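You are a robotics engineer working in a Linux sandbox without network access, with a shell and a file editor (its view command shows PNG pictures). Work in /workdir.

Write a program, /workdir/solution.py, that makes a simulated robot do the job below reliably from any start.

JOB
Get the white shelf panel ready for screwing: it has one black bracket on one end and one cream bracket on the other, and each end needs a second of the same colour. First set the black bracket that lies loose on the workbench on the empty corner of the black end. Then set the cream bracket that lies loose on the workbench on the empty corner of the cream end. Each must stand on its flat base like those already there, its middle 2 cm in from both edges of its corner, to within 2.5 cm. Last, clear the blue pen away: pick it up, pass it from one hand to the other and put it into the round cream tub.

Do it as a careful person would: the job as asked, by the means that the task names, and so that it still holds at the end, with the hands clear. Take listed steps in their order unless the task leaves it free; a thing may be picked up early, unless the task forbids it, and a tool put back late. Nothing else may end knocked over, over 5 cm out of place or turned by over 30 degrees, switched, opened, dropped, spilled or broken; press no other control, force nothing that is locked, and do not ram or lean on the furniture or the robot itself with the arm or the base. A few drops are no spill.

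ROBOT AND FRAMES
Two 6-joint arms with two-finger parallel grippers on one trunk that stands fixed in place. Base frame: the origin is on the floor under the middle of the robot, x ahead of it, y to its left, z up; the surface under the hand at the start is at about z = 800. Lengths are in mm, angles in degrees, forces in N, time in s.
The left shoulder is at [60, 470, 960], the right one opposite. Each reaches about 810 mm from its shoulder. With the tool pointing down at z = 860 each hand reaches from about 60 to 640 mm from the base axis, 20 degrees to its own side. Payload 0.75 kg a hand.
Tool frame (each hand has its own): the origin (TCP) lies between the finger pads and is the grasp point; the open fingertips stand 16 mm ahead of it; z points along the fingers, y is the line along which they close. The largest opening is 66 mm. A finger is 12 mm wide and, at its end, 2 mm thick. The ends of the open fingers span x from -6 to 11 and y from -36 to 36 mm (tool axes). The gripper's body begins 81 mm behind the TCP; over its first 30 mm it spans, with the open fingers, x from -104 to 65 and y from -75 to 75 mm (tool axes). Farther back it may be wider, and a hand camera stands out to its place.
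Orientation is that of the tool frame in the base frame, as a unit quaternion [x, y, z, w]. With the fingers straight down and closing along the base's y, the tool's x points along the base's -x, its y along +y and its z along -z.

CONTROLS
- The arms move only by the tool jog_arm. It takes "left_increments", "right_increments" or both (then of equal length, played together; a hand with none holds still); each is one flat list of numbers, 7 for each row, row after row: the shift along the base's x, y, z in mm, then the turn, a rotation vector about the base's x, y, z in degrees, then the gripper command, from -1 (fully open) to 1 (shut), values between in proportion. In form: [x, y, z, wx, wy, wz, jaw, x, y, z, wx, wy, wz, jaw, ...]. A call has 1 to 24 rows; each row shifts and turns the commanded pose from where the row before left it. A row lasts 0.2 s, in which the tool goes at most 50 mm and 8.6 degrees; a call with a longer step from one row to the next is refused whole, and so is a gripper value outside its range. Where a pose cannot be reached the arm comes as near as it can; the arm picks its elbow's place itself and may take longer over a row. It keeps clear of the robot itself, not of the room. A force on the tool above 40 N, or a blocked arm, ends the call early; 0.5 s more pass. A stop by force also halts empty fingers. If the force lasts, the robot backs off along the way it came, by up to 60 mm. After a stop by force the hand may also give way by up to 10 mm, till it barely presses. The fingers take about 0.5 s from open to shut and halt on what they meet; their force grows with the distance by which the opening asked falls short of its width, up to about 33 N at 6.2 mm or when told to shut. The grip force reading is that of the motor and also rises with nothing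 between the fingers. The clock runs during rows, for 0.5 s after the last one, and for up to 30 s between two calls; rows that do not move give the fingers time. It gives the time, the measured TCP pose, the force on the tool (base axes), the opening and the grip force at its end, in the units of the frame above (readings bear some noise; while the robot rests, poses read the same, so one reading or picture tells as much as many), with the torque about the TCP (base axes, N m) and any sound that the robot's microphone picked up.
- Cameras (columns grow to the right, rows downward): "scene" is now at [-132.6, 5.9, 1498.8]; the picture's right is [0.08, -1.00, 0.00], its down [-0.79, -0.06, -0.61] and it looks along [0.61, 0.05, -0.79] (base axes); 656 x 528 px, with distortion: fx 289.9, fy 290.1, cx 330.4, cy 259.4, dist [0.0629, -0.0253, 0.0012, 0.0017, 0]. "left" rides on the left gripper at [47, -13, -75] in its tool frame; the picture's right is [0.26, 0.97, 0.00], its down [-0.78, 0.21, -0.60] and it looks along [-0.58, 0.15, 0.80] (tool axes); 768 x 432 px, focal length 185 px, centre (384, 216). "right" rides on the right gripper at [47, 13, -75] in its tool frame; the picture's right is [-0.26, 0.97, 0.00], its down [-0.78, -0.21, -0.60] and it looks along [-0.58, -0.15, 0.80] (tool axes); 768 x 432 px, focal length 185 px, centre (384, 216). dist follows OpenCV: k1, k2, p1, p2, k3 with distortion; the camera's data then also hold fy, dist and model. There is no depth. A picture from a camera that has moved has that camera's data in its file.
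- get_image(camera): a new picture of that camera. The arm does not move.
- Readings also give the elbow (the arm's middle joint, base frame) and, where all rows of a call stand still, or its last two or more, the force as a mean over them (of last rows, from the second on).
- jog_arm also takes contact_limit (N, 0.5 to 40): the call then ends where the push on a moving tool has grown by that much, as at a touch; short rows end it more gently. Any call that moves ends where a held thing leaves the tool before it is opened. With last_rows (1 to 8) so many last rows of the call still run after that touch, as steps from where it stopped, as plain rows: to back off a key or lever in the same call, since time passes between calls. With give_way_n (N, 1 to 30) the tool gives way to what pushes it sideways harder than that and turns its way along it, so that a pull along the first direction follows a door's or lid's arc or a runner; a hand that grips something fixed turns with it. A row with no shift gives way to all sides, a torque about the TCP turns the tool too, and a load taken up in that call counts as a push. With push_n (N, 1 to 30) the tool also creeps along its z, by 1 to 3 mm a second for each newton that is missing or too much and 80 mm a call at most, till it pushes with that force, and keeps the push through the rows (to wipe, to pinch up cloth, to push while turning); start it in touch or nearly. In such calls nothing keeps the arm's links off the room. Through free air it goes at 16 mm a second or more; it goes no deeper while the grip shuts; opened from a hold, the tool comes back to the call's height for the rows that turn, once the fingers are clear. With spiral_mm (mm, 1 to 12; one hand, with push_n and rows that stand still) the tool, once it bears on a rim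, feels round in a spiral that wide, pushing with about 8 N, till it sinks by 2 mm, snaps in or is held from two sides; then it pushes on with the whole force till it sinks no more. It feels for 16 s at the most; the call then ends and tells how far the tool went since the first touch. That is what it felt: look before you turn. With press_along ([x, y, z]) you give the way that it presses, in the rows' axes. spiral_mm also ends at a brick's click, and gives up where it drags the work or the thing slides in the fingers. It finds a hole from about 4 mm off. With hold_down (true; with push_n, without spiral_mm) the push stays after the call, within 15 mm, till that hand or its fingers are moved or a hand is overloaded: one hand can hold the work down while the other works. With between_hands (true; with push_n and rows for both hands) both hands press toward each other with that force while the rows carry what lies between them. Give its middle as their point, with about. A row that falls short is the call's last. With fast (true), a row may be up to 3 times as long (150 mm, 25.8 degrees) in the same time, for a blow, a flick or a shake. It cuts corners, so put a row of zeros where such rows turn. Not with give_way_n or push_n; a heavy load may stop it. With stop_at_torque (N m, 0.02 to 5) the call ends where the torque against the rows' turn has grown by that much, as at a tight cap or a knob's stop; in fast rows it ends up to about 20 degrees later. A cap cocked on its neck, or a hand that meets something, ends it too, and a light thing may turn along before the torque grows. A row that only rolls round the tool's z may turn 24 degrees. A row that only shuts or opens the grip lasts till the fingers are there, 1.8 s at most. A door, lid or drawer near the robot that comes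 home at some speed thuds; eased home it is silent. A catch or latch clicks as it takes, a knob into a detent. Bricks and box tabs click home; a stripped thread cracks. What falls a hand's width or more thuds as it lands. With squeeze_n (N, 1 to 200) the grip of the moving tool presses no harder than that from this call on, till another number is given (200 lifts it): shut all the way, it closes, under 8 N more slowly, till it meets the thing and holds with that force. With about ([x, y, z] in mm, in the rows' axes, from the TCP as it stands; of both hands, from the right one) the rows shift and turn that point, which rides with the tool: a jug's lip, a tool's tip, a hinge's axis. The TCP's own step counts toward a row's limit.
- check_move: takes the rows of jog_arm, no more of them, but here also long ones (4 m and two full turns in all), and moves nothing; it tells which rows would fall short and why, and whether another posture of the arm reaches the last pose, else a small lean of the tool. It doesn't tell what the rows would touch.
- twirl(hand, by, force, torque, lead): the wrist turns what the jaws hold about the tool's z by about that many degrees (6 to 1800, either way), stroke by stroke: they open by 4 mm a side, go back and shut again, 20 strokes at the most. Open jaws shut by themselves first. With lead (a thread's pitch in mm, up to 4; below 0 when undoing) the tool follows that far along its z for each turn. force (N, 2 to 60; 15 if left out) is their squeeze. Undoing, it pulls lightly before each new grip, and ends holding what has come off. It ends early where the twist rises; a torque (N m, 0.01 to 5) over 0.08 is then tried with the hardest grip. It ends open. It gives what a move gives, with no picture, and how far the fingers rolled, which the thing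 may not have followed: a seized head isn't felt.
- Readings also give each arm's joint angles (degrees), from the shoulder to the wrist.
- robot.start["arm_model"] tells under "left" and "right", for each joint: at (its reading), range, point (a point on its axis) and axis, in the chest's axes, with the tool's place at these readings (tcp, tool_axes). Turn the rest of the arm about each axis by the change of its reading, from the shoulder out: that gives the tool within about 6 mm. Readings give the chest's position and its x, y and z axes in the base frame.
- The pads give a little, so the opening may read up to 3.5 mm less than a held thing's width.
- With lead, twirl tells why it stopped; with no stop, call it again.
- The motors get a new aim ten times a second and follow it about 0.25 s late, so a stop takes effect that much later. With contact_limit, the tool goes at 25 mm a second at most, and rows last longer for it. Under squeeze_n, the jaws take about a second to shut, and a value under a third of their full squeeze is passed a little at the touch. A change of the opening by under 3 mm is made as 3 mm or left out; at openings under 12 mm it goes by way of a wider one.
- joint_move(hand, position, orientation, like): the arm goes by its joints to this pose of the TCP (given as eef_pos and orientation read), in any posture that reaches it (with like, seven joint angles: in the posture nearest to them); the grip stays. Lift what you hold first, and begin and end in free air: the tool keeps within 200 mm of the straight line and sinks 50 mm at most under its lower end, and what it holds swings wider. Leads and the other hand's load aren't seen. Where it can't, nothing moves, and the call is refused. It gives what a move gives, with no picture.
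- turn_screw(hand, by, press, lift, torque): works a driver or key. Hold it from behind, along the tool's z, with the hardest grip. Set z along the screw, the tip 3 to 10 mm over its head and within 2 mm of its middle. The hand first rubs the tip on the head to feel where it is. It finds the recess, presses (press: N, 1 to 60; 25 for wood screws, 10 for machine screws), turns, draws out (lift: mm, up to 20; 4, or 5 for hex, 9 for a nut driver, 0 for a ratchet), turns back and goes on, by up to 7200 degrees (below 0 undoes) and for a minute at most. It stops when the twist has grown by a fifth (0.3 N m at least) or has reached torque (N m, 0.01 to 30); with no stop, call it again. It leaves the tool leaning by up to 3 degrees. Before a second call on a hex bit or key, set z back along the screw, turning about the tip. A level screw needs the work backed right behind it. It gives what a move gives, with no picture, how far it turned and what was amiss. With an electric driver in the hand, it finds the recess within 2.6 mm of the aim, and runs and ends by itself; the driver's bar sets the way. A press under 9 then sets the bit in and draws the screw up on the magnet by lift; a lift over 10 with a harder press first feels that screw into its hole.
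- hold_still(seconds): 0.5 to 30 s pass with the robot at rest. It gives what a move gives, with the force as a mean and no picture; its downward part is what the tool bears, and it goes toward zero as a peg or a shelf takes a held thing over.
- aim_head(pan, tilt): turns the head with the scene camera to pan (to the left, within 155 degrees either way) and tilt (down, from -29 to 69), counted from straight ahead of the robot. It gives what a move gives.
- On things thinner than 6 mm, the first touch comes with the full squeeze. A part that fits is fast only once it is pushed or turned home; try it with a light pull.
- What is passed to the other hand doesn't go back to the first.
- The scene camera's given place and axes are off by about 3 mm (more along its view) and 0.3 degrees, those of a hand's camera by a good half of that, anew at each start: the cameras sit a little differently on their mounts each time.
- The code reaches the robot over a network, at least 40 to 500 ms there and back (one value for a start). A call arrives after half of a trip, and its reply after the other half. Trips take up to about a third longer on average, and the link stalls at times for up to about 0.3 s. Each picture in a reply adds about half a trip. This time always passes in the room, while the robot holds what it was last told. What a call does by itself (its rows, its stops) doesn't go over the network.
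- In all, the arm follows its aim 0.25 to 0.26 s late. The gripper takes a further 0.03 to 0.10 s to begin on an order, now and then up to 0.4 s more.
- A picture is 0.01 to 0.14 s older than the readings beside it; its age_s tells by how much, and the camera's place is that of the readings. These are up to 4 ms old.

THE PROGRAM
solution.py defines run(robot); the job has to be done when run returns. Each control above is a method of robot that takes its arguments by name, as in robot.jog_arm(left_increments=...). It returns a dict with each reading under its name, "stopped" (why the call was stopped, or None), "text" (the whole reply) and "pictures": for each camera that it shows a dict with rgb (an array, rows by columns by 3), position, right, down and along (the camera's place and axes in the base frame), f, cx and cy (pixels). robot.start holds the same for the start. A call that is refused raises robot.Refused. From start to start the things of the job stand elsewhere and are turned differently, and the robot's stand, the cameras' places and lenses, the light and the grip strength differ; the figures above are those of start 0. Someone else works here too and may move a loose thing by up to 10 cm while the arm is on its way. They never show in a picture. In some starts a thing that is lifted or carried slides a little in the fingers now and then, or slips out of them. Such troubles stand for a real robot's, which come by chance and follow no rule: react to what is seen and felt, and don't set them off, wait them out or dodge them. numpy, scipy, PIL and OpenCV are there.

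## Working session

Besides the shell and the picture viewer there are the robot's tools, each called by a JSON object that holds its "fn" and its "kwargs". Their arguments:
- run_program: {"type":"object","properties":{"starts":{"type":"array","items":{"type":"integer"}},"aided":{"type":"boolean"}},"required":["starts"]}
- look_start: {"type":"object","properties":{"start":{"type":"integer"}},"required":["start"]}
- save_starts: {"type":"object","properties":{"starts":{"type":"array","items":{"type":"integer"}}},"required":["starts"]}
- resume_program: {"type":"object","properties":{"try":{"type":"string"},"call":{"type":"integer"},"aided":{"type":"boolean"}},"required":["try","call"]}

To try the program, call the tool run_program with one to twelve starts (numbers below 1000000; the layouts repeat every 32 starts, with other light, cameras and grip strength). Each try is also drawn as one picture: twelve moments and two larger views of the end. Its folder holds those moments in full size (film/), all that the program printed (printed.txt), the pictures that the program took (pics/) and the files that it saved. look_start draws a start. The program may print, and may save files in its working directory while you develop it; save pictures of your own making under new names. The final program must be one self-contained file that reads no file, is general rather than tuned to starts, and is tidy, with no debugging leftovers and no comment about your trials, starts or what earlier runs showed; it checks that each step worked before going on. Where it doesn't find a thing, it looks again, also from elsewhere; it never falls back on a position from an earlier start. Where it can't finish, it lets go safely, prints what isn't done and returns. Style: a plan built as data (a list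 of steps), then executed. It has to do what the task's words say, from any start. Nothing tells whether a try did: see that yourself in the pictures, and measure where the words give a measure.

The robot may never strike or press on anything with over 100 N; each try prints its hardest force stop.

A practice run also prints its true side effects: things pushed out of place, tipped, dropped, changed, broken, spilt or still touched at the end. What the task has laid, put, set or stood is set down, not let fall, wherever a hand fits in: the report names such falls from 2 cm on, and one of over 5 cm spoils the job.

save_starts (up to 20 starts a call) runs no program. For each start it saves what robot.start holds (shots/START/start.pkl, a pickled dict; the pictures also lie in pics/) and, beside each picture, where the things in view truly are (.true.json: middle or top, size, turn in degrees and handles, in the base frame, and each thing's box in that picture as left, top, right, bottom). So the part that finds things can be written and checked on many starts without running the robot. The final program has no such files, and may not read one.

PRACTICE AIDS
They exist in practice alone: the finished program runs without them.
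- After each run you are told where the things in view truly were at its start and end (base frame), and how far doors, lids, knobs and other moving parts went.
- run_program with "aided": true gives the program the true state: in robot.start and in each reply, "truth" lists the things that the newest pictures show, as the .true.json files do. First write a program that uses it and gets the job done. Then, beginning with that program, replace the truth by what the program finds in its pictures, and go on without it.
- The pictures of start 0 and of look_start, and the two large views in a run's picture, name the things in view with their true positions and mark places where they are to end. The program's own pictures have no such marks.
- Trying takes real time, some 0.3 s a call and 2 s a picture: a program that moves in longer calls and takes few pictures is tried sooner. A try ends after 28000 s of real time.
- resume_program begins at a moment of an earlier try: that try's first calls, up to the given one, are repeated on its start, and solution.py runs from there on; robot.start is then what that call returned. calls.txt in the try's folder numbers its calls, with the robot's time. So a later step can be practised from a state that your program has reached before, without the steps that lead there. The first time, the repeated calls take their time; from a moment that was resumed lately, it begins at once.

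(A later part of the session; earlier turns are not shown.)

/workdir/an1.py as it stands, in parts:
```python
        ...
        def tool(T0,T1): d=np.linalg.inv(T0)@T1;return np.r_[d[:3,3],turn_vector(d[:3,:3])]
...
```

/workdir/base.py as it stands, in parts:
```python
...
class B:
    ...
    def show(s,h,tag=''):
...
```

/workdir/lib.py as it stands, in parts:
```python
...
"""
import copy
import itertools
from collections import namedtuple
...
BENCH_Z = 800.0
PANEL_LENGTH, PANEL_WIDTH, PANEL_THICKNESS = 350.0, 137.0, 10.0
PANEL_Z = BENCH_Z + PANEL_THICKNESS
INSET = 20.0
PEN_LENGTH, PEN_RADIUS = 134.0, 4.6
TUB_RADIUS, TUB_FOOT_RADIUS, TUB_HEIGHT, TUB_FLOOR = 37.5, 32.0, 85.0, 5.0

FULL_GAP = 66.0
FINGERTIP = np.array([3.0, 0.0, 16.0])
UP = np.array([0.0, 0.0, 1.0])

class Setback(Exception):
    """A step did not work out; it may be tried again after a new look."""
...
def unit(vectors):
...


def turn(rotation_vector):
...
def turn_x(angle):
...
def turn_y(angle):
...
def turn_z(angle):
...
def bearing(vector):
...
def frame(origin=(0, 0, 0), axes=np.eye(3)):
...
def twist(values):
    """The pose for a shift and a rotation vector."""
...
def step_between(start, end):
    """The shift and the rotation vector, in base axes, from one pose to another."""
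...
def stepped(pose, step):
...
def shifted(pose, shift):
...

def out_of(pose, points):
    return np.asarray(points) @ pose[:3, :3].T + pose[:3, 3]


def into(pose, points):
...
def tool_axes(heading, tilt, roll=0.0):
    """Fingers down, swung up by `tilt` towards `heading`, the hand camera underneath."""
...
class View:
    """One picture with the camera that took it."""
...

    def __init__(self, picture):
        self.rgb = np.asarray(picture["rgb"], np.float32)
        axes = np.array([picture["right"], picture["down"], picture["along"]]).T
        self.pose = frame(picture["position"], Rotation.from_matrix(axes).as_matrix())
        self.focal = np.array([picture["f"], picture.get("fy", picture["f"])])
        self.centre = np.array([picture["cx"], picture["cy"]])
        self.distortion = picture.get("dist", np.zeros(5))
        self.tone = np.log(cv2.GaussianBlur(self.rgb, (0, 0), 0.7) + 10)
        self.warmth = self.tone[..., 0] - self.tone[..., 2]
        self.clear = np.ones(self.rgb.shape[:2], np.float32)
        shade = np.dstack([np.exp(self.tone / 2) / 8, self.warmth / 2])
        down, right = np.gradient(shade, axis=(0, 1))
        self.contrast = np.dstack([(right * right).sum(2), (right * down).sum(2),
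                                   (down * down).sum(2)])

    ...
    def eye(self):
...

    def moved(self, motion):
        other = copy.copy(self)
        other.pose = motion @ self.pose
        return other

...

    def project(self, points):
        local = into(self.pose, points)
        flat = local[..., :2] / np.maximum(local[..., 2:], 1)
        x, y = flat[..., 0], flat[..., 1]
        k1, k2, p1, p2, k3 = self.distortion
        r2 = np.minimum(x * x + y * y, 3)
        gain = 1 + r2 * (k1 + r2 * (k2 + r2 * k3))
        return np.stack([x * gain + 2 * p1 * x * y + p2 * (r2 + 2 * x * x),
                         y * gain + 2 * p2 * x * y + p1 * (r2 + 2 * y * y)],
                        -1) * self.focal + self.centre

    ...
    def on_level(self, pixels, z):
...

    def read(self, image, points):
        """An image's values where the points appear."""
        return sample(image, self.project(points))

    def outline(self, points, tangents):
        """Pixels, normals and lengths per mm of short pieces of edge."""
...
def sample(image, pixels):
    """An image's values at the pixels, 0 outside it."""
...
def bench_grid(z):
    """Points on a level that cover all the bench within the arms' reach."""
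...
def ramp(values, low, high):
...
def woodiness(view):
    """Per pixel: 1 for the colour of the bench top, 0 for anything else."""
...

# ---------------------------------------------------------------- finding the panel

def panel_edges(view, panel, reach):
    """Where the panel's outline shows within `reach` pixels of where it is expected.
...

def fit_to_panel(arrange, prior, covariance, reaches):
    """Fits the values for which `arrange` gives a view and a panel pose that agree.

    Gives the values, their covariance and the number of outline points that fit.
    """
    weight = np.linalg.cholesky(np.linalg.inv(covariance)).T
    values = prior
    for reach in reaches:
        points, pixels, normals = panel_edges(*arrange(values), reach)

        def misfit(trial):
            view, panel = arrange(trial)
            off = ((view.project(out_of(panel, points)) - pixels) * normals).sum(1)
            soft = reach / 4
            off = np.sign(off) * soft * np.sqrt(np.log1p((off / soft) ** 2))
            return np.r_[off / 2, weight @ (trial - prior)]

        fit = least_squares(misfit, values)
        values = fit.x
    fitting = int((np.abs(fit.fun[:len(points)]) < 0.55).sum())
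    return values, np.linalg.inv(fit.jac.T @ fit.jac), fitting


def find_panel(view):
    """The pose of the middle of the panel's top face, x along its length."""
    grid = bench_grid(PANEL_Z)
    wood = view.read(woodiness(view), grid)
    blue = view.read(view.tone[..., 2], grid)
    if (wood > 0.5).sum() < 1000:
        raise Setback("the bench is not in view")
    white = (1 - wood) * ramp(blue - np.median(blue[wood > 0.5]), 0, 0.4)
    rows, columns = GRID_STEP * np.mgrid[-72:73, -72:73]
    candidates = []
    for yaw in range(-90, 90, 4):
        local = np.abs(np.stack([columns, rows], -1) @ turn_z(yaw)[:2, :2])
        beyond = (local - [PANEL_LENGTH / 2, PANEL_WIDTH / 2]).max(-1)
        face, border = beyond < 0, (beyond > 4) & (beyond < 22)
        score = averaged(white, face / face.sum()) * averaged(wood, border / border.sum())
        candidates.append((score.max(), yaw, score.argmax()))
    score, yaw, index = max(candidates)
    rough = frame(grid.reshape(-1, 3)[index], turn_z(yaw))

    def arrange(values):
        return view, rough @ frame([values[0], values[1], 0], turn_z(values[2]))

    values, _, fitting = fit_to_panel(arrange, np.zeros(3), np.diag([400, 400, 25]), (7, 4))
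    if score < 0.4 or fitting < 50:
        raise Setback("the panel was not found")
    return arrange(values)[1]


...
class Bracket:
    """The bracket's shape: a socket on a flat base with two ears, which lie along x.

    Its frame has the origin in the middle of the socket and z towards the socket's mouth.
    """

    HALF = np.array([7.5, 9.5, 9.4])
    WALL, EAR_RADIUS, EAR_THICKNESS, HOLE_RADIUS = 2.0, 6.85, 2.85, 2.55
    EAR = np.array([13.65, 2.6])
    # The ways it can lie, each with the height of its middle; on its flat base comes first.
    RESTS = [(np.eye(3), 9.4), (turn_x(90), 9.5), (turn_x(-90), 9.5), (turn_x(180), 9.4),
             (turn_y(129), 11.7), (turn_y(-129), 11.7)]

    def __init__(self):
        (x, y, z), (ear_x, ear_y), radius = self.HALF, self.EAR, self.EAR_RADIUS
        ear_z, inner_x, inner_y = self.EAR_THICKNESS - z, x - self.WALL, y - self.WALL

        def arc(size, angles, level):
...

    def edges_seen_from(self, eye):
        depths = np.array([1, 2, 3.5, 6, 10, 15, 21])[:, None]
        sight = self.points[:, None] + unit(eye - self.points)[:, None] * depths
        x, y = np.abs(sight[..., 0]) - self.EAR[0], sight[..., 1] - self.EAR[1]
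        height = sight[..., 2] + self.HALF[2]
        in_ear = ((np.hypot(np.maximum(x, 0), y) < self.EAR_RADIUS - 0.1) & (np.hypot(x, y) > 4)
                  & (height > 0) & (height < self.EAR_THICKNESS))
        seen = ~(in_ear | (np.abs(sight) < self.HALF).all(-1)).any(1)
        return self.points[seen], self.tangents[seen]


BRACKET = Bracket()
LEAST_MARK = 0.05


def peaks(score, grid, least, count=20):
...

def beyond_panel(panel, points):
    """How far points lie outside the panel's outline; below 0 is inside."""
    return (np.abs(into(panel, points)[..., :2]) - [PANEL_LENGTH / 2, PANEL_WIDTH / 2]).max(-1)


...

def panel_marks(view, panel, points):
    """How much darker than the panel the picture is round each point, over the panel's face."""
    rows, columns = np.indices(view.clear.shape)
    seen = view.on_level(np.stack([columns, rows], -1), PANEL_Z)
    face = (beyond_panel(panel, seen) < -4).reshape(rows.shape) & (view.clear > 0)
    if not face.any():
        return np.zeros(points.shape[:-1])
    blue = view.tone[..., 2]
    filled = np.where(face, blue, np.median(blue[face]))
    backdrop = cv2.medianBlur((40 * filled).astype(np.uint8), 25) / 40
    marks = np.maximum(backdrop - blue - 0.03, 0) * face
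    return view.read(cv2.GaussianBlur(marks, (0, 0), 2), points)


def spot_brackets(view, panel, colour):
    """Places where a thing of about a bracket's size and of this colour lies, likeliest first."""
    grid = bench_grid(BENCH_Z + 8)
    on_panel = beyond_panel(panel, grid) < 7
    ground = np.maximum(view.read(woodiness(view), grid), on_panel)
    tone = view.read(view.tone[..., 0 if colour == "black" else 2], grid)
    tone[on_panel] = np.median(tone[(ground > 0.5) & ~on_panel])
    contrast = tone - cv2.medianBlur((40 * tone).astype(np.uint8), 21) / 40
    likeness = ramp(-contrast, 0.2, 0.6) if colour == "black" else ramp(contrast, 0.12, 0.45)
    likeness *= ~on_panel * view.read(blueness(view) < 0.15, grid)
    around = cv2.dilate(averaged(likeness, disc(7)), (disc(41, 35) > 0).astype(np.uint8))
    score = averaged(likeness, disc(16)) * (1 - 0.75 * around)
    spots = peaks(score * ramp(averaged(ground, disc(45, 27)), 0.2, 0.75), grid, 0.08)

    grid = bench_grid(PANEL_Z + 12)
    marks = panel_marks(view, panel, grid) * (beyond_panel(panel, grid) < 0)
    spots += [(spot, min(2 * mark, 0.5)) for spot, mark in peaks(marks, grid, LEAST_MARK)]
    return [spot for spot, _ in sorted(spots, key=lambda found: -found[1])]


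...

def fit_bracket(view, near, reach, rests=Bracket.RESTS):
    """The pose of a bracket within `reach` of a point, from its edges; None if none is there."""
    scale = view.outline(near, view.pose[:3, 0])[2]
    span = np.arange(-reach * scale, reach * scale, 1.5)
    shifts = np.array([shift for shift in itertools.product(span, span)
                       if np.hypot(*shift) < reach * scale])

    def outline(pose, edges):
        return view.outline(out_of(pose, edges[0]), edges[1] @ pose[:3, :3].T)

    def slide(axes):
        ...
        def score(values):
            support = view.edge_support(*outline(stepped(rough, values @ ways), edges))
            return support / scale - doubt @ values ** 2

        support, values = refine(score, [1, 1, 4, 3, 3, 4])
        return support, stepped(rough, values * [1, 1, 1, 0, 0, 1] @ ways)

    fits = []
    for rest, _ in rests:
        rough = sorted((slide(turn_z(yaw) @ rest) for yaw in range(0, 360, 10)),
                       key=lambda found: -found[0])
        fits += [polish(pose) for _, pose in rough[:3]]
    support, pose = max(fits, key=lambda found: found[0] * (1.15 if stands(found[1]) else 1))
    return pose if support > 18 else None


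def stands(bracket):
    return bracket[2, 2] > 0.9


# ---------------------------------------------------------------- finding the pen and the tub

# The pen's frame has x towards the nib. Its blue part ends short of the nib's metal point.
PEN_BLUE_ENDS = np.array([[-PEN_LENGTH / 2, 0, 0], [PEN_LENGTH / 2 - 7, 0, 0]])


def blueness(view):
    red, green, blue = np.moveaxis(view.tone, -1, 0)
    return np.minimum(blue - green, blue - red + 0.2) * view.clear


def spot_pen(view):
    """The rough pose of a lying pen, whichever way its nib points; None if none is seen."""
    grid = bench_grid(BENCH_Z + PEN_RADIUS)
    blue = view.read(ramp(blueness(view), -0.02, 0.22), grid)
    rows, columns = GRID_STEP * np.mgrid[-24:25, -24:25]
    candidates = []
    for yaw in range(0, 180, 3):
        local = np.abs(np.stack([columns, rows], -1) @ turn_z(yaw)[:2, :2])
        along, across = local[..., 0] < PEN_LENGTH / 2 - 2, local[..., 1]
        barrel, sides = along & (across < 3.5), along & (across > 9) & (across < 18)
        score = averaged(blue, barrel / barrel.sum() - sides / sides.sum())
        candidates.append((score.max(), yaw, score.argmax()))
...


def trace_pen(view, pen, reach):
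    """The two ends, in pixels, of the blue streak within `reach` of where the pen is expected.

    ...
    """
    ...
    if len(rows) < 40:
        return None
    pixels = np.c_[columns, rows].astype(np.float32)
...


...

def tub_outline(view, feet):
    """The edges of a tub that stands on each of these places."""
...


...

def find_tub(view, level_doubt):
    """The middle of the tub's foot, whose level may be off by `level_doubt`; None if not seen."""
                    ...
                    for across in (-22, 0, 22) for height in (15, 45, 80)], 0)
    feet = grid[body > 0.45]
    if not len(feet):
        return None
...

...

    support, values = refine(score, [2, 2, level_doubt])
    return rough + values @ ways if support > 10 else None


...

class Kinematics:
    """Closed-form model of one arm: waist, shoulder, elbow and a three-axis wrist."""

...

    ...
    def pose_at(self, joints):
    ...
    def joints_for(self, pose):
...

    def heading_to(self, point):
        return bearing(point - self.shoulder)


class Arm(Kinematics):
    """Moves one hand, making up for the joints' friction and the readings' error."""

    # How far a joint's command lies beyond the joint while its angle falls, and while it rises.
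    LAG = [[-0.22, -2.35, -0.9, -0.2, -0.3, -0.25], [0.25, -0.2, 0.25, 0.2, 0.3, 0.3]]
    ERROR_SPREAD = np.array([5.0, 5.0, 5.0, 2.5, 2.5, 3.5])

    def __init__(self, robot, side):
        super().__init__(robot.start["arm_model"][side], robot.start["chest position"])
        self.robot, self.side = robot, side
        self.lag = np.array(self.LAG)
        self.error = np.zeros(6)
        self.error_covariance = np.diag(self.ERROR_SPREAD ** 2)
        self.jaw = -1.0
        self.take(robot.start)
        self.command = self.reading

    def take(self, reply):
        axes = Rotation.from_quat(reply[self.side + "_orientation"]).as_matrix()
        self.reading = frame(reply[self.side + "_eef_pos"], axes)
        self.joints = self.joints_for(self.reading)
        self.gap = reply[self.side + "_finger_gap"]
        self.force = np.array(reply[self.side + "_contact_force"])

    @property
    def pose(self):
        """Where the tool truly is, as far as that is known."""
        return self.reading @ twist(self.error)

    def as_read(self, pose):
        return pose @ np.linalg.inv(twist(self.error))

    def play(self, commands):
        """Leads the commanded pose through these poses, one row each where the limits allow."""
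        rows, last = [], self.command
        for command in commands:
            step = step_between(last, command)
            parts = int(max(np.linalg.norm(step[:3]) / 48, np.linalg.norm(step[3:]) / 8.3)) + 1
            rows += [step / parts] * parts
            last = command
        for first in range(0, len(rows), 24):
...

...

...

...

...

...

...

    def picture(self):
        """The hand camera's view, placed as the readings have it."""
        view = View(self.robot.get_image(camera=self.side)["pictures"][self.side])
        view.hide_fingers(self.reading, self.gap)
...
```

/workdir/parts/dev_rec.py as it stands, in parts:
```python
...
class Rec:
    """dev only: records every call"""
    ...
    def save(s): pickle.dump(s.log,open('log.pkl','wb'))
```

```bash
cd /workdir && python - <<'E'
def sub(path,pairs):
    s=open(path).read()
    for a,b in pairs:
        if isinstance(a,tuple):
            i=s.index(a[0]);j=s.index(a[1],i) if a[1] else len(s);s=s[:i]+b+s[j:]
        else:
            assert s.count(a)==1,(path,a,s.count(a));s=s.replace(a,b)
    open(path,'w').write(s)
import inspect
open('ed.py','w').write('''def sub(path,pairs):
    s=open(path).read()
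    for a,b in pairs:
        if isinstance(a,tuple):
            i=s.index(a[0]);j=s.index(a[1],i) if a[1] else len(s);s=s[:i]+b+s[j:]
        else:
            assert s.count(a)==1,(path,a,s.count(a));s=s.replace(a,b)
    open(path,'w').write(s)
''')
sub('parts/p1_base.py',[
("PEN_LENGTH, PEN_RADIUS = 134.0, 4.6\n","PEN_LENGTH, PEN_RADIUS = 127.0, 4.6  # the length is that of the blue part, without the nib\n"),
("37.5, 32.0, 85.0, 5.0","37.5, 34.0, 85.0, 7.0"),
("FINGERTIP = np.array([3.0, 0.0, 16.0])\n","FINGERTIP, FINGER_WIDTH = np.array([3.0, 0.0, 16.0]), 12.0\n"),
("def out_of(",'''def backed_off(tool, distance):
    return shifted(tool, -distance * tool[:3, 2])


def about(pivot, motion):
    return frame(pivot) @ motion @ frame(-np.asarray(pivot))


def apart(one, other):
    """The distance between points as seen from above."""
    return np.linalg.norm((one - other)[..., :2], axis=-1)


def out_of('''),
])
sub('parts/p1_base.py',[("import copy\n","")])
sub('parts/p2a_view.py',[
(("    def moved","    def project"),'''    def hide(self, corners):
        """Leaves the part of the picture that these corners span out of account."""
        cv2.fillConvexPoly(self.clear, cv2.convexHull(self.project(corners).astype(np.int32)), 0)

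    def hide_fingers(self, tool, gap):
        for part, side in itertools.product(self.FINGER_PARTS, (-1, 1)):
            self.hide(out_of(tool, (np.array(part) + [0, gap / 2, 0]) * [1, side, 1]))

'''),
("    def read(self",'''    def level_map(self, z):
        """For each pixel, the point that it shows on a level."""
        rows, columns = np.indices(self.clear.shape)
        return self.on_level(np.stack([columns, rows], -1), z).reshape(self.rgb.shape)

    def scale_at(self, point):
        """Pixels per mm."""
        return self.outline(point, self.pose[:3, 0])[2]

    def read(self'''),
])
sub('parts/p2b_panel.py',[
(("def fit_to_panel","def find_panel"),'''def fit_panel(view, panel, pivot, spread, reaches):
    """Corrects the panel's pose by its outline, sought within each of `reaches` in turn.

    `spread` is the doubt in the shift, and in the turn about `pivot`, in the panel's own axes.
    Gives the pose, the doubt left in the pivot's place and the number of outline points that fit.
    """
    def corrected(values):
        return panel @ about(pivot, twist(values * spread))

    def misfit(values, soft, points, pixels, normals):
        off = ((view.project(out_of(corrected(values), points)) - pixels) * normals).sum(1)
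        return np.r_[values, np.sign(off) * soft * np.sqrt(np.log1p((off / soft) ** 2)) / 2]

    values = np.zeros(6)
    for reach in reaches:
        edges = panel_edges(view, corrected(values), reach)
        fit = least_squares(misfit, values, args=(reach / 4, *edges))
        values = fit.x
    doubt = np.sqrt(np.diag(np.linalg.inv(fit.jac.T @ fit.jac))) * spread
    return corrected(values), doubt[:2].max(), (np.abs(fit.fun[6:]) < 0.55).sum()


'''),
("x along its length.\"\"\"","x along its length; None if not seen.\"\"\""),
('raise Setback("the bench is not in view")','return None'),
(("\n    def arrange(values):",None),'''    panel, _, fitting = fit_panel(view, rough, np.zeros(3), [20, 20, 0, 0, 0, 5], (7, 4))
    return panel if score > 0.4 and fitting >= 50 else None


def panel_close_up(view, panel, point):
    """The panel's pose as a hand's camera has it, most exact at `point` (panel frame)."""
    panel, doubt, fitting = fit_panel(view, panel, point, [12, 12, 6, 3, 3, 4], (48, 20, 6))
    if doubt > 6 or fitting < 15:
        raise Setback("the panel is not where it was")
    return panel


def beyond_panel(panel, points):
    """How far points lie outside the panel's outline; below 0 is inside."""
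    return (np.abs(into(panel, points)[..., :2]) - [PANEL_LENGTH / 2, PANEL_WIDTH / 2]).max(-1)


def surface_under(panel, point):
    return PANEL_Z if beyond_panel(panel, point) < 0 else BENCH_Z


class Clutter:
    """The room that things other than the panel may take up, judged by their outlines."""

    HAND = np.array([(x, y, z) for xs, ys, z in (((-20, 25), (-40, 40), 0),
                                                 ((-30, 40), (-60, 60), -40),
                                                 ((55, 80), (-40, 0, 40), -50),
                                                 ((-40, 40), (-90, -60, 60, 90), -70),
                                                 ((-120, -80), (-35, 35), -80))
                     for x in xs for y in ys], float)

    def __init__(self, view, panel):
        foreign = (woodiness(view) < 0.5) & (beyond_panel(panel, view.level_map(PANEL_Z)) > 10)
        self.view, self.bulky = view, ndimage.binary_opening(foreign, np.ones((7, 7)))

    def at(self, points):
        """How many of the points may lie inside something; high ones count less."""
        heights = points[:, 2] - BENCH_Z
        columns = points[:, None] - np.outer(heights, np.linspace(0, 1, 5))[..., None] * UP
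        return self.view.read(self.bulky, columns).min(1) @ (1 - ramp(heights, 60, 150))

    def round_hand(self, tool):
        return self.at(out_of(tool, self.HAND))

'''),
])
sub('parts/p2c_bracket.py',[
(("    # The ways it can lie","    def __init__"),'''    RESTS = [np.eye(3), turn_x(90), turn_x(-90), turn_x(180), turn_y(129), turn_y(-129)]

'''),
("    def edges_seen_from",'''    def resting(self, point, axes):
        """Its pose with these axes when it touches a level surface, its middle over `point`."""
        return frame(point - (self.points @ axes[2]).min() * UP, axes)

    def edges_seen_from'''),
(("def beyond_panel","def panel_marks"),""),
(("    rows, columns = np.indices","    if not face.any"),"    face = (beyond_panel(panel, view.level_map(PANEL_Z)) < -4) & (view.clear > 0)\n"),
("def spot_brackets",'''def corner_marks(view, panel, corners):
    """How strongly a thing shows on each of these places of the panel (panel frame)."""
    around = list(itertools.product(range(-15, 16, 3), range(-15, 16, 3), [12]))
    return panel_marks(view, panel, out_of(panel, np.array(corners)[:, None] + around)).max(1)


def find_corners(view, panel):
    """For each colour, the taken and the empty corner of its end; None if that isn't clear."""
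    ends = []
    for end in (-1, 1):
        corners = np.array([[end * (PANEL_LENGTH / 2 - INSET), side * (PANEL_WIDTH / 2 - INSET), 0]
                            for side in (-1, 1)])
        marks = corner_marks(view, panel, corners)
        if marks.max() < max(LEAST_MARK, 3 * marks.min()):
            return None
        ends.append((marks.max(), Corners(*corners[np.argsort(-marks)])))
    lighter, darker = sorted(ends, key=lambda found: found[0])
    return {"cream": lighter[1], "black": darker[1]}


def spot_brackets'''),
("LEAST_MARK = 0.05\n","LEAST_MARK = 0.05\nCorners = namedtuple(\"Corners\", \"taken empty\")\n"),
("def fit_bracket(view, near, reach, rests=Bracket.RESTS):","def fit_bracket(view, near, reach, rests=Bracket.RESTS):"),
("view.outline(near, view.pose[:3, 0])[2]","view.scale_at(near)"),
("for rest, _ in rests","for rest in rests"),
("support > 18","support > 40"),
("    return bracket[2, 2] > 0.9\n",'''    return bracket[2, 2] > 0.9


def bracket_colour(view, bracket):
    inside = np.array(list(itertools.product(np.linspace(-0.85, 0.85, 5), repeat=3)))
    around = np.array([40 * turn_z(angle)[:, 0] for angle in range(0, 360, 10)])
    own = view.read(view.tone[..., 0], out_of(bracket, inside * Bracket.HALF))
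    ground = view.read(view.tone[..., 0], bracket[:3, 3] + around)
    return "cream" if np.percentile(own, 90) > np.median(ground) - 0.25 else "black"
'''),
])
sub('parts/p2d_pen.py',[
(("# The pen's frame has x","def blueness"),'''# The pen's frame has the origin in its middle and x along it.
PEN_ENDS = np.array([[-PEN_LENGTH / 2, 0, 0], [PEN_LENGTH / 2, 0, 0]])


'''),
("a lying pen, whichever way its nib points;","a lying pen;"),
("< PEN_LENGTH / 2 - 2","< PEN_LENGTH / 2"),
(("def trace_pen","def tub_outline"),'''def trace_pen(view, pen, reach, free_ends):
    """The blue streak within `reach` of where the pen is expected; None if there is none.

    Gives its two ends in pixels and, for each, whether the pen truly ends there.
    """
    expected = view.project(out_of(pen, PEN_ENDS))
    scale = view.scale_at(pen[:3, 3])
    zone = cv2.line(np.zeros(view.clear.shape, np.uint8), *expected.astype(int).tolist(), 1,
                    int(2 * reach * scale))
    blue = ndimage.binary_opening((blueness(view) > 0.24) & (zone > 0), np.ones((2, 2)))
    pixels = np.argwhere(blue)[:, ::-1].astype(np.float32)
    if len(pixels) < 40:
        return None
    along, middle = cv2.fitLine(pixels, cv2.DIST_HUBER, 3 * scale, 0.01, 0.01).reshape(2, 2)
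    along = along * np.sign(along @ (expected[1] - expected[0]))
    on_line = np.abs((pixels - middle) @ [-along[1], along[0]]) < 9 * scale
    if on_line.mean() < 0.6:
        return None
    ends = middle + np.sort((pixels[on_line] - middle) @ along)[[2, -3], None] * along
    beyond = sample(view.clear, ends + np.outer([-6, 6], along))
    return ends, (beyond > 0.9) & free_ends


def fit_pen(views, pen, spread, pivot=(0, 0, 0), free_ends=(True, True)):
    """Corrects the pen's pose by what the views show.

    `spread` is the doubt in the shift, and in the turn about `pivot`, in the pen's own axes.
    """
    streaks = [trace_pen(view, pen, 45, free_ends) for view in views]
    if not all(streaks):
        raise Setback("the pen is not in sight")

    def corrected(values):
        return pen @ about(pivot, twist(values * spread))

    def misfit(values):
        offs = [values]
        for view, (streak, true_ends) in zip(views, streaks):
            ends = view.project(out_of(corrected(values), PEN_ENDS))
            along = unit(ends[1] - ends[0])
            offs += [(streak - ends) @ [-along[1], along[0]] / 2,
                     (streak - ends) @ along * true_ends / 4]
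        return np.concatenate(offs)

    fit = least_squares(misfit, np.zeros(6))
    if np.abs(fit.fun).max() > 4:
        raise Setback("the pen is not where it was")
    return corrected(fit.x)


'''),
(("def find_tub","    plain ="),'''def find_tub(view, near=None, level_doubt=2.0):
    """The middle of the tub's foot, whose level may be off by `level_doubt`; None if not seen."""
    grid = bench_grid(BENCH_Z)
'''),
("    feet = grid[body > 0.45]\n","    feet = grid[body > 0.45 if near is None else apart(grid, near) < 45]\n"),
("    return rough + values @ ways if support > 10 else None\n",'''    return rough + values @ ways if support > 20 else None


def shows_pen_in_tub(view, tub):
    rim = [tub + TUB_HEIGHT * UP + (TUB_RADIUS - 4) * turn_z(angle)[:, 0]
           for angle in range(0, 360, 15)]
    mouth = cv2.fillConvexPoly(np.zeros_like(view.clear), view.project(rim).astype(np.int32), 1)
    return (blueness(view) * mouth > 0.15).sum() > 30
'''),
])
sub('parts/p3_arm.py',[
("    def heading_to(self, point):\n",'''    def nearest_joints(self, pose):
        return np.clip(self.joints_for(pose), self.LOWEST, self.HIGHEST)

    def heading_to(self, point):
'''),
(("class Arm",None),'''class Arm(Kinematics):
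    """Moves one hand, making up for the joints' friction.

    The readings are some millimetres off, but so is the hand's camera: what that camera
    finds close by is where the hand has to go by its readings.
    """

    # How far a joint's command lies beyond the joint while its angle falls, and while it rises.
    LAG = np.array([[-0.22, -2.35, -0.7, -0.15, -0.2, -0.2], [0.25, -0.2, 0.15, 0.15, 0.2, 0.25]])
    TRANSIT_Z = 1000.0

    def __init__(self, robot, side):
        super().__init__(robot.start["arm_model"][side], robot.start["chest position"])
        self.robot, self.side = robot, side
        self.lag = self.LAG.copy()
        self.jaw = -1.0
        self.load = None
        self.parked = False
        self.take(robot.start)
        self.command = self.pose

    def take(self, reply):
        axes = Rotation.from_quat(reply[self.side + "_orientation"]).as_matrix()
        self.pose = frame(reply[self.side + "_eef_pos"], axes)
        self.joints = self.joints_for(self.pose)
        self.gap = reply[self.side + "_finger_gap"]

    def check_load(self):
        if self.load and self.gap < 4:
            thing, self.load = self.load.thing, None
            raise Setback(f"the {thing} slipped out of the {self.side} hand")

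    def play(self, commands):
        """Leads the commanded pose through these poses, one row each where the limits allow."""
        rows, last = [], self.command
        for command in commands:
            step = step_between(last, command)
            parts = int(max(np.linalg.norm(step[:3]) / 48, np.linalg.norm(step[3:]) / 8.3)) + 1
            rows += [step / parts] * parts
            last = command
        self.parked = False
        for first in range(0, len(rows), 24):
            batch = rows[first:first + 24]
            numbers = [float(value) for row in batch for value in (*row, self.jaw)]
            reply = self.robot.jog_arm(**{self.side + "_increments": numbers})
            self.take(reply)
            if reply["stopped"]:
                self.command = self.pose
                raise Setback(f"the {self.side} arm was stopped: {reply['stopped']}")
            for row in batch:
                self.command = stepped(self.command, row)
            self.check_load()

    def commands_for(self, path):
        """The poses to command so that the joints take this path in spite of their lag."""
        lead = np.clip(self.joints_for(self.command) - self.joints, *self.lag)
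        last = self.joints.copy()
        for joints in path:
            moving = np.abs(joints - last) > 0.06
            lead = np.where(moving, np.where(joints > last, self.lag[1], self.lag[0]), lead)
            last[moving] = joints[moving]
            yield self.pose_at(joints + lead)

    def learn_lag(self, before):
        lead = self.joints_for(self.command) - self.joints
        for way, moved in enumerate((self.joints < before - 0.3, self.joints > before + 0.3)):
            moved &= np.abs(lead - self.lag[way]) < np.abs(lead - self.lag[1 - way])
            self.lag[way, moved] += 0.3 * (lead - self.lag[way])[moved]
        self.lag = np.clip(self.lag, self.LAG - 0.7, self.LAG + 0.7)

    def move(self, goal, speed=22.0):
        """Goes to a pose: the tool on a straight line, the wrist the way its joints allow."""
        start = self.joints
        sweep = self.nearest_joints(goal) - start
        line = goal[:3, 3] - self.pose[:3, 3]
        count = int(max(np.linalg.norm(line), 3.5 * np.abs(sweep).max()) / speed) + 3
        path = []
        for share in (1 - np.cos(np.pi * np.arange(1, count + 1) / count)) / 2:
            axes = self.pose_at(start + share * sweep)[:3, :3]
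            path.append(self.nearest_joints(frame(self.pose[:3, 3] + share * line, axes)))
        self.play(self.commands_for(path))
        self.learn_lag(start if count < 4 else path[-4])

    def rise_to(self, z):
        if self.pose[2, 3] < z - 10:
            self.move(shifted(self.pose, (z - self.pose[2, 3]) * UP))

    def travel(self, goal):
        """Goes to a pose over the top of whatever stands on the bench."""
        self.rise_to(max(self.TRANSIT_Z, goal[2, 3]))
        if goal[2, 3] < self.TRANSIT_Z:
            self.move(shifted(goal, (self.TRANSIT_Z - goal[2, 3]) * UP))
        self.move(goal)

    def touch_down(self, goal, doubt=8.0):
        """Comes down on a pose whose level is in doubt, till the hand sinks no more."""
        self.move(shifted(goal, doubt * UP), speed=8)
        step, levels = 2.0, [self.pose[2, 3]]
        path = [self.joints_for(shifted(self.pose, -depth * UP))
                for depth in np.arange(step, levels[0] - goal[2, 3] + doubt + 2 * step, step)]
        for command in list(self.commands_for(path)):
            self.play([command])
            levels.append(self.pose[2, 3])
            if len(levels) > 3 and levels[-3] - levels[-1] < 0.7 * step:
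                self.play([shifted(self.command, 2 * step * UP)])
                return

    def swing(self, goal):
        """Goes through free air by the joints, which also makes the commanded pose known."""
        joints = self.nearest_joints(goal)
        goal = self.pose_at(joints)
        quaternion = Rotation.from_matrix(goal[:3, :3]).as_quat()
        self.take(self.robot.joint_move(hand=self.side, position=goal[:3, 3].tolist(),
                                        orientation=quaternion.tolist(),
                                        like=np.insert(joints, 2, 0.0).tolist()))
        self.command = goal

    def withdraw(self):
        """Leaves the work and, unless it carries a bracket, the scene camera's view of it."""
        if self.parked:
            return
        self.take(self.robot.hold_still(seconds=0.5))
        if self.gap < 4:
            self.load = None
        if self.load and self.load.thing != "pen":
            self.rise_to(PANEL_Z + 50)
            self.swing(self.pose)
            return
        if not self.load and self.gap < 30:
            self.open_to(36)
        if self.pose[2, 3] < self.TRANSIT_Z + 30 and not self.load:
            self.move(backed_off(self.pose, 50))
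        self.rise_to(self.TRANSIT_Z + 50)
        self.swing(frame([380 if self.load else 260, self.shoulder[1], 1120], tool_axes(0, 0)))
        self.parked = True

    def open_to(self, gap):
        self.load = None
        self.jaw = 1 - 2 * gap / FULL_GAP
        self.play([self.command] * 3)

    def grip(self, thing, pose, widths):
        """Shuts on a thing that has this pose in the tool's frame and one of these widths."""
        self.open_to(0)
        if not min(widths) - 4 < self.gap < max(widths) + 4:
            raise Setback(f"the {self.side} hand missed the {thing}")
        self.load = Load(thing, pose)

    def picture(self):
        view = View(self.robot.get_image(camera=self.side)["pictures"][self.side])
        view.hide_fingers(self.pose, self.gap)
        return view

'''),
("class Kinematics:",'''Load = namedtuple("Load", "thing pose")


class Kinematics:'''),
])
E
cat > parts/p4_grips.py <<'E'

# ---------------------------------------------------------------- choosing grips

PITCHES = (0, 10, -10, 20, -20, 30, -35, 45)
PEN_GRIP = 41.0  # how far from the pen's middle either hand holds it
PEN_SLANT = 38.0  # between the pen and the fingers of the hand that takes it over
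PEN_SEAT = np.array([3.0, 0.0, 4.0])  # where it then crosses those fingers


def cheapest(options, what):
    """The best of some pairs of a cost and a choice."""
    cost, choice = min(options, key=lambda option: option[0], default=(np.inf, None))
    if cost == np.inf:
        raise Setback(f"{what} is out of reach")
    return choice


def strain(arm, *poses):
    """A cost that grows as joints come near their limits."""
    ease = arm.ease(*poses)
    return np.inf if ease < 0 else max(18 - ease, 0)


def grip_pose(point, closing, pitch, drop):
    """The tool's pose with `point` between the fingers, whose tips end `drop` lower."""
    axes = np.c_[np.cross(UP, closing), closing, -UP] @ turn_y(-pitch)
    overlap = (drop - FINGER_WIDTH / 2 * abs(axes[2, 0])) / -axes[2, 2]
    return frame(point - axes @ (FINGERTIP - [0, 0, overlap]), axes)


def bracket_moves(arm, bracket, place, clutter):
    """Costs of ways to take a bracket to a place, each with the grip and its axes at the place.

    A bracket that has fallen over is turned towards upright by as much as the hand can pitch.
    """
    for axis, sign, pitch in itertools.product((1, 0), (1, -1), PITCHES):
        closing = sign * bracket[:3, axis]
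        if abs(closing[2]) > 0.1:
            continue
        mouth = bracket[:3, 2]
        righting = np.clip(bearing([mouth[2], np.cross(mouth, UP) @ closing]),
                           -np.ptp(PITCHES), np.ptp(PITCHES))
        if not min(PITCHES) - 1 < pitch - righting < max(PITCHES) + 1:
            continue
        grip = grip_pose(bracket[:3, 3], closing, pitch, 5.0 if axis else 3.5)
        cost = (strain(arm, grip, backed_off(grip, 40)) + 2 * clutter.round_hand(grip)
                + 0.2 * abs(pitch) + 6 * (axis == 0))
        for spin in range(0, 360, 15):
            axes = turn_z(spin) @ turn(righting * closing) @ bracket[:3, :3]
            release = BRACKET.resting(place, axes) @ np.linalg.inv(bracket) @ grip
            sweep = np.abs(arm.joints_for(release) - arm.joints_for(grip))[3:].sum()
            yield (cost + strain(arm, release, shifted(release, 30 * UP), backed_off(release, 50))
                   + 2 * clutter.round_hand(release) + 0.01 * sweep), (grip, axes)


def pen_grips(arm, pen, to_pass, clutter, panel):
    """Costs of ways to take up the pen, each with the pen's pose and the grip.

    To be passed on, its long end lies away from the hand's camera; to be put away, towards it.
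    """
    along, best_pitch = (PEN_GRIP, 0) if to_pass else (-PEN_GRIP, -35)
    for spin, pitch in itertools.product((0, 180), PITCHES):
        turned = pen @ frame(axes=turn_z(spin))
        point = out_of(turned, [along, 0, 0])
        grip = grip_pose(point, -turned[:3, 1], pitch, PEN_RADIUS)
        ledge = any(surface_under(panel, point + side * turned[:3, 1])
                    > surface_under(panel, point) for side in (-20, 20))
        yield (strain(arm, grip, backed_off(grip, 60)) + 2 * clutter.round_hand(grip)
               + 0.3 * abs(pitch - best_pitch) + 20 * ledge), (turned, grip)


def pen_insertions(arm, tub):
    """Costs of ways to stand the held pen in the tub, each with the poses above and in it.

    The pen is best let go leaning, much as it will come to rest.
    """
    held, depth = arm.load.pose, TUB_HEIGHT - TUB_FLOOR
    for swerve, tilt in itertools.product(range(-45, 46, 15), range(0, 81, 4)):
        axes = tool_axes(arm.heading_to(tub) + swerve, tilt)
        pointing, tip = axes @ held[:3, 0], axes @ out_of(held, PEN_ENDS[1])
        lean = np.degrees(np.arccos(-pointing[2]))
        if lean > 30:
            continue
        above = frame(tub + (TUB_HEIGHT + 30) * UP - tip, axes)
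        inside = frame(tub + (TUB_FLOOR + depth / 2) * UP - tip
                       - pointing / pointing[2] * depth / 2, axes)
        sweep = np.abs(arm.joints_for(above) - arm.joints).max()
        yield (strain(arm, above, inside) + 0.4 * abs(lean - 18) + 0.15 * tilt
               + 0.03 * abs(swerve) + 0.02 * sweep), (above, inside)

E
cat > parts/p5_job.py <<'E'

# ---------------------------------------------------------------- the job

class Job:
    """What is known of the bench, and the actions that the plan is made of.

    An action raises Setback where it did not work, and does nothing where it is not needed,
    so that a step can always be begun anew.
    """

    HEAD_AIMS = ((0, 50), (12, 46), (-12, 54))
    VANTAGES = ((380, 330), (380, 80), (520, 200))
    HANDOVER = np.array([385.0, 0.0, 1000.0])

    def __init__(self, robot):
        self.robot = robot
        self.arms = [Arm(robot, "left"), Arm(robot, "right")]
        self.head_aims = itertools.cycle(self.HEAD_AIMS)
        self.scene = self.panel = self.corners = self.clutter = self.tub = None
        self.settled = []
        self.last_seen = {}
        self.pen_owner = None

    # ---- looking

    def turn_head(self):
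        pan, tilt = next(self.head_aims)
        self.robot.aim_head(pan=pan, tilt=tilt)

    def overview(self):
        return View(self.robot.get_image(camera="scene")["pictures"]["scene"])

    def views(self):
        """The overview, then what the free hands see from above the bench."""
        yield self.scene
        for (x, y), arm in itertools.product(self.VANTAGES, self.arms):
            if not any(other.load and not other.parked for other in self.arms) and not arm.load:
                point = np.array([x, y * np.sign(arm.shoulder[1]), 1050])
                arm.travel(frame(point, tool_axes(arm.heading_to(point), 10)))
                view = arm.picture()
                arm.withdraw()
                yield view

    def seek(self, finder, what):
        for view in self.views():
            found = finder(view)
            if found is not None:
                return found
        raise Setback(f"{what} was not found")

    def panel_in(self, view):
        """The panel's pose in a view, with its ends the same way round as before."""
        panel = find_panel(view)
        if panel is not None and self.panel is not None and panel[:3, 0] @ self.panel[:3, 0] < 0:
            panel = panel @ frame(axes=turn_z(180))
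        return panel

    def corners_in(self, view):
        panel = self.panel if view is self.scene else self.panel_in(view)
        return None if panel is None else find_corners(view, panel)

    def survey(self):
        """Clears the view and takes stock of the bench."""
        for arm in sorted(self.arms, key=lambda arm: bool(arm.load)):
            arm.withdraw()
        self.scene = self.overview()
        self.panel = self.seek(self.panel_in, "the panel")
        self.corners = self.corners or self.seek(self.corners_in, "a bracket on each end")
        self.tub = None
        if all(arm.parked for arm in self.arms):
            self.clutter = Clutter(self.scene, self.panel)

    def holder(self, thing):
        return next((arm for arm in self.arms if arm.load and arm.load.thing == thing), None)

    # ---- brackets

    def standing_brackets(self):
        """Where the brackets are that must stay put."""
        return out_of(self.panel, [ends.taken for ends in self.corners.values()]
                      + [self.corners[colour].empty for colour in self.settled])

    def bracket_spots(self, colour):
        """Places where the loose bracket may be, from one view after another."""
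        if colour in self.last_seen:
            yield self.last_seen.pop(colour)
        for view in self.views():
            spots = [spot for spot in spot_brackets(view, self.panel, colour)
                     if apart(self.standing_brackets(), spot).min() > 35
                     and min(apart(arm.shoulder, spot) for arm in self.arms) < 720]
            yield from spots[:4 if view is self.scene else 2]

    def find_bracket(self, colour, goal):
        """Looks closely at likely places; gives the arm that sees the bracket, and its pose."""
        for spot in self.bracket_spots(colour):
            spot = np.r_[spot[:2], surface_under(self.panel, spot) + Bracket.HALF[2]]
            arm = min(self.arms, key=lambda arm: max(apart(arm.shoulder, spot),
                                                     min(apart(arm.shoulder, goal), 690)))
            looks = [backed_off(frame(spot, tool_axes(arm.heading_to(spot), tilt)), 85)
                     for tilt in range(0, 51, 10)]
            arm.open_to(50)
            arm.travel(min(looks, key=lambda look: min(strain(arm, look), 20 - arm.ease(look))))
            view = arm.picture()
            bracket = fit_bracket(view, spot, 35)
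            if bracket is not None and bracket_colour(view, bracket) == colour:
                return arm, bracket
            arm.withdraw()
            if not self.still_shows(colour, spot):
                raise Setback(f"the {colour} bracket is not where it was")
        raise Setback(f"the {colour} bracket was not found")

    def still_shows(self, colour, spot):
        return any(apart(spot, other) < 20
                   for other in spot_brackets(self.overview(), self.panel, colour))

    def pick_bracket(self, colour):
        if self.holder(f"{colour} bracket"):
            return
        goal = out_of(self.panel, self.corners[colour].empty)
        arm, bracket = self.find_bracket(colour, goal)
        # A bracket that must be stood up or change hands goes by way of the panel's middle.
        places = [self.corners[colour].empty] * int(stands(bracket)) + [np.zeros(3)]
        options = [(cost + 100 * rank, (place, *move)) for rank, place in enumerate(places)
                   for cost, move in bracket_moves(arm, bracket, out_of(self.panel, place),
                                                   self.clutter)]
        place, grip, axes = cheapest(options, f"the {colour} bracket")
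        hold = np.linalg.inv(bracket) @ grip
        self.setting = BRACKET.resting(place, self.panel[:3, :3].T @ axes)

        arm.open_to(42)
        arm.move(backed_off(grip, 85))
        for distance in (35, 0):
            arm.move(backed_off(bracket @ hold, distance), speed=8)
            bracket = self.refit_bracket(arm, bracket, colour)
        if (np.abs(into(bracket @ hold, arm.pose[:3, 3])) > [3.5, 7, 3.5]).any():
            arm.move(bracket @ hold)
        held = np.linalg.inv(hold)
        held[[0, 2], 3] = into(arm.pose, bracket[:3, 3])[[0, 2]]
        arm.grip(f"{colour} bracket", held, 2 * Bracket.HALF)

    @staticmethod
    def refit_bracket(arm, bracket, colour):
        found = fit_bracket(arm.picture(), bracket[:3, 3], 14, [bracket[:3, :3]])
        if found is not None and stands(found) and found[:3, 0] @ bracket[:3, 0] < 0:
            found = found @ frame(axes=turn_z(180))
        if found is None or abs(step_between(bracket, found)[5]) > 15:
            raise Setback(f"the {colour} bracket is not where it was")
        return found

    def carry(self, arm, goal):
        """Takes a bracket to above a pose, no higher than the things on the way make it need."""
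        start, end = (arm.pose @ arm.load.pose)[:3, 3], (goal @ arm.load.pose)[:3, 3]
        route = np.concatenate([np.linspace(start, end, 20) + 35 * turn_z(angle)[:, 0]
                                for angle in range(0, 360, 60)]) * [1, 1, 0]
        route = route[apart(route, start) > 45]
        level = PANEL_Z + 20
        if len(route) and apart(route[:, None], self.standing_brackets()).min() < 25:
            level += 2 * Bracket.HALF[2]
        while len(route) and self.clutter.at(route + (level - 10) * UP) > 1:
            level += 20
        for pose, middle in ((arm.pose, start), (goal, end)):
            arm.move(shifted(pose, (level + Bracket.HALF[2] - middle[2]) * UP), speed=12)

    def set_bracket(self, colour):
        arm = self.holder(f"{colour} bracket")
        release = self.setting @ np.linalg.inv(arm.load.pose)
        self.carry(arm, self.panel @ release)
        view = arm.picture()
        view.hide(out_of(arm.pose @ arm.load.pose, 1.25 * BRACKET.points))
        panel = panel_close_up(view, self.panel, self.setting[:3, 3])
        middle = out_of(panel, self.setting[:3, 3])
        arm.touch_down(shifted(self.panel @ release,
                               middle - out_of(self.panel, self.setting[:3, 3])))
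        middle = (arm.pose @ arm.load.pose)[:3, 3]
        self.last_seen[colour] = out_of(self.panel, into(panel, middle))
        arm.open_to(42)
        arm.move(backed_off(arm.pose, 50), speed=10)

        view = arm.picture()
        bracket = fit_bracket(view, middle, 25)
        if bracket is None or not stands(bracket):
            raise Setback(f"the {colour} bracket does not stand on its base")
        panel = panel_close_up(view, panel, self.setting[:3, 3])
        if apart(into(panel, bracket[:3, 3]), self.corners[colour].empty) > 12:
            raise Setback(f"the {colour} bracket is not on its corner yet")
        self.settled.append(colour)

    # ---- the pen

    def pick_pen(self):
        if self.holder("pen") or self.pen_owner and self.sees_pen_in_tub():
            return
        pen = self.seek(spot_pen, "the pen")
        pen[2, 3] = surface_under(self.panel, pen[:3, 3]) + PEN_RADIUS
        arm = self.pen_owner or self.choose_giver(pen[:3, 3])
        options = pen_grips(arm, pen, not self.pen_owner, self.clutter, self.panel)
        pen, grip = cheapest(options, "the pen")
        hold = np.linalg.inv(pen) @ grip

        arm.open_to(40)
        arm.travel(backed_off(frame(out_of(pen, [20, 0, 0]), grip[:3, :3]), 90))
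        pen = fit_pen([arm.picture()], pen, [15, 15, 3, 0, 0, 8])
        arm.move(backed_off(pen @ hold, 30), speed=12)
        pen = fit_pen([arm.picture()], pen, [4, 6, 0, 0, 0, 4])
        arm.open_to(32)
        arm.touch_down(pen @ hold, doubt=12)
        pen[2, 3] += arm.pose[2, 3] - (pen @ hold)[2, 3]
        pen = fit_pen([arm.picture()], pen, [4, 4, 0, 0, 0, 4])
        arm.grip("pen", np.linalg.inv(hold), [2 * PEN_RADIUS])
        arm.move(shifted(arm.pose, 40 * UP), speed=8)

    def choose_giver(self, pen):
        """The hand that picks the pen up, so that the other one can reach the tub."""
        self.locate_tub()
        return min(itertools.permutations(self.arms),
                   key=lambda pair: max(apart(pair[0].shoulder, pen) + 150,
                                        apart(pair[1].shoulder, self.tub)))[0]

    def pass_pen(self):
        if self.pen_owner:
            return
        giver = self.holder("pen")
        taker = next(arm for arm in self.arms if arm is not giver)
        take = frame(self.HANDOVER, tool_axes(bearing(giver.shoulder - taker.shoulder), 75))
        offered = take @ frame(PEN_SEAT, turn_y(PEN_SLANT - 90)) @ frame([PEN_GRIP, 0, 0])
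        offer = offered @ np.linalg.inv(giver.load.pose)
        giver.rise_to(offer[2, 3])
        giver.move(offer, speed=16)

        taker.open_to(48)
        taker.move(backed_off(take, 130))
        views = []
        for side in (-45, 45):
            taker.move(take @ frame([-25, side, -70]))
            views.append(taker.picture())
        pivot, free_ends = [PEN_GRIP, 0, 0], (True, False)
        pen = fit_pen(views, giver.pose @ giver.load.pose, [12, 12, 12, 0, 15, 8], pivot, free_ends)
        for distance in (45, 0):
            closing = unit(take[:3, 1] - pen[:3, 0] * (pen[:3, 0] @ take[:3, 1]))
            axes = turn(np.degrees(np.cross(take[:3, 1], closing))) @ take[:3, :3]
            take = frame(out_of(pen, [-PEN_GRIP, 0, 0]) - axes @ PEN_SEAT, axes)
            taker.move(backed_off(take, distance), speed=8)
            pen = fit_pen([taker.picture()], pen, [2, 4, 2, 0, 2, 2], pivot, free_ends)
        miss = out_of(pen, [-PEN_GRIP, 0, 0]) - out_of(taker.pose, PEN_SEAT)
        if np.linalg.norm(miss) > 5:
            taker.move(shifted(taker.pose, miss))
        held = np.linalg.inv(taker.pose) @ pen
        slant = bearing(held[[2, 0], 0])
        taker.grip("pen", frame(held[:3, 3] * [1, 0, 1], turn_y(slant - 90)), [2 * PEN_RADIUS])
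        giver.open_to(44)
        self.pen_owner = taker
        giver.withdraw()

    def locate_tub(self):
        if self.tub is None:
            self.tub = self.seek(find_tub, "the tub")

    def look_into_tub(self):
        """The view of the tub from the hand that has or had the pen, and the tub's place in it."""
        self.locate_tub()
        arm = self.pen_owner
        axes = tool_axes(arm.heading_to(self.tub), 35)
        arm.travel(frame(self.tub + TUB_HEIGHT * UP - axes @ [12, 0, 190], axes))
        view = arm.picture()
        tub = find_tub(view, self.tub, level_doubt=8.0)
        if tub is None:
            raise Setback("the tub is not where it was")
        return view, tub

    def put_pen(self):
        arm = self.holder("pen")
        if not arm:
            return
        view, tub = self.look_into_tub()
        self.check_held_pen(arm, view)
        above, inside = cheapest(pen_insertions(arm, tub), "the tub")
        arm.move(above, speed=14)
        arm.picture()
        self.overview()
        arm.touch_down(shifted(inside, 4 * UP), doubt=10)
        self.overview()
        arm.open_to(40)
        arm.move(shifted(arm.pose, 70 * UP), speed=10)

    @staticmethod
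    def check_held_pen(arm, view):
        pen = fit_pen([view], arm.pose @ arm.load.pose, [4, 1.5, 2, 0, 12, 1.5],
                      [-PEN_GRIP, 0, 0], (False, True))
        arm.load = Load("pen", np.linalg.inv(arm.pose) @ pen)

    def sees_pen_in_tub(self):
        seen = shows_pen_in_tub(*self.look_into_tub())
        self.pen_owner.withdraw()
        return seen

    def check_pen(self):
        if not self.sees_pen_in_tub():
            raise Setback("the pen is not in the tub")

    # ---- giving up

    def let_go(self, arm):
        """Lays what a hand still holds on the middle of the panel and takes the hand away."""
        if arm.load:
            point = self.panel[:3, 3] + 10 * UP
            axes = min((tool_axes(arm.heading_to(point), pitch) for pitch in PITCHES),
                       key=lambda axes: -abs((axes @ arm.load.pose[:3, :3])[2, 2]))
            goal = frame(point - axes @ arm.load.pose[:3, 3], axes)
            arm.travel(shifted(goal, 40 * UP))
            arm.touch_down(goal, doubt=25)
            arm.open_to(40)
        arm.withdraw()


# ---------------------------------------------------------------- the plan

Step = namedtuple("Step", "aim actions")

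PLAN = [
    Step("set the black bracket on the empty corner of the black end",
         [(Job.survey,), (Job.pick_bracket, "black"), (Job.set_bracket, "black")]),
    Step("set the cream bracket on the empty corner of the cream end",
         [(Job.survey,), (Job.pick_bracket, "cream"), (Job.set_bracket, "cream")]),
    Step("pass the pen from one hand to the other and put it into the tub",
         [(Job.survey,), (Job.pick_pen,), (Job.pass_pen,), (Job.put_pen,), (Job.check_pen,)]),
]
TRIES = 4


def carry_out(job, step):
    """Works through a step's actions, anew after each setback; tells whether it got done."""
    for _ in range(TRIES):
        try:
            for action, *arguments in step.actions:
                action(job, *arguments)
            return True
        except (Setback, job.robot.Refused) as setback:
            print(f"Setback: {setback}")
            job.turn_head()
    return False


def run(robot):
    job = Job(robot)
    job.turn_head()
    remaining = list(PLAN)
    while remaining and carry_out(job, remaining[0]):
        remaining.pop(0)
    for arm in sorted(job.arms, key=lambda arm: bool(arm.load)):
        carry_out(job, Step("let go", [(Job.let_go, arm)]))
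    for step in remaining:
        print(f"Not done: {step.aim}")
E
cat > parts/dev_tail.py <<'E'

_run=run
def run(robot):
    robot=Rec(robot)
    try: _run(robot)
    except Exception: traceback.print_exc()
    robot.save()
E
cat > build.sh <<'E'
cd /workdir; cat parts/p[0-9]*.py > lib.py
if [ "$1" = final ]; then cp lib.py solution.py; else cat lib.py parts/dev_rec.py parts/dev_tail.py $1 > solution.py; fi
E
sh build.sh; python -c "import solution"; python -m pyflakes lib.py 2>/dev/null; df -h . | tail -1
```

```text
/dev/vda        252G  2.0G   80G   3% /
```

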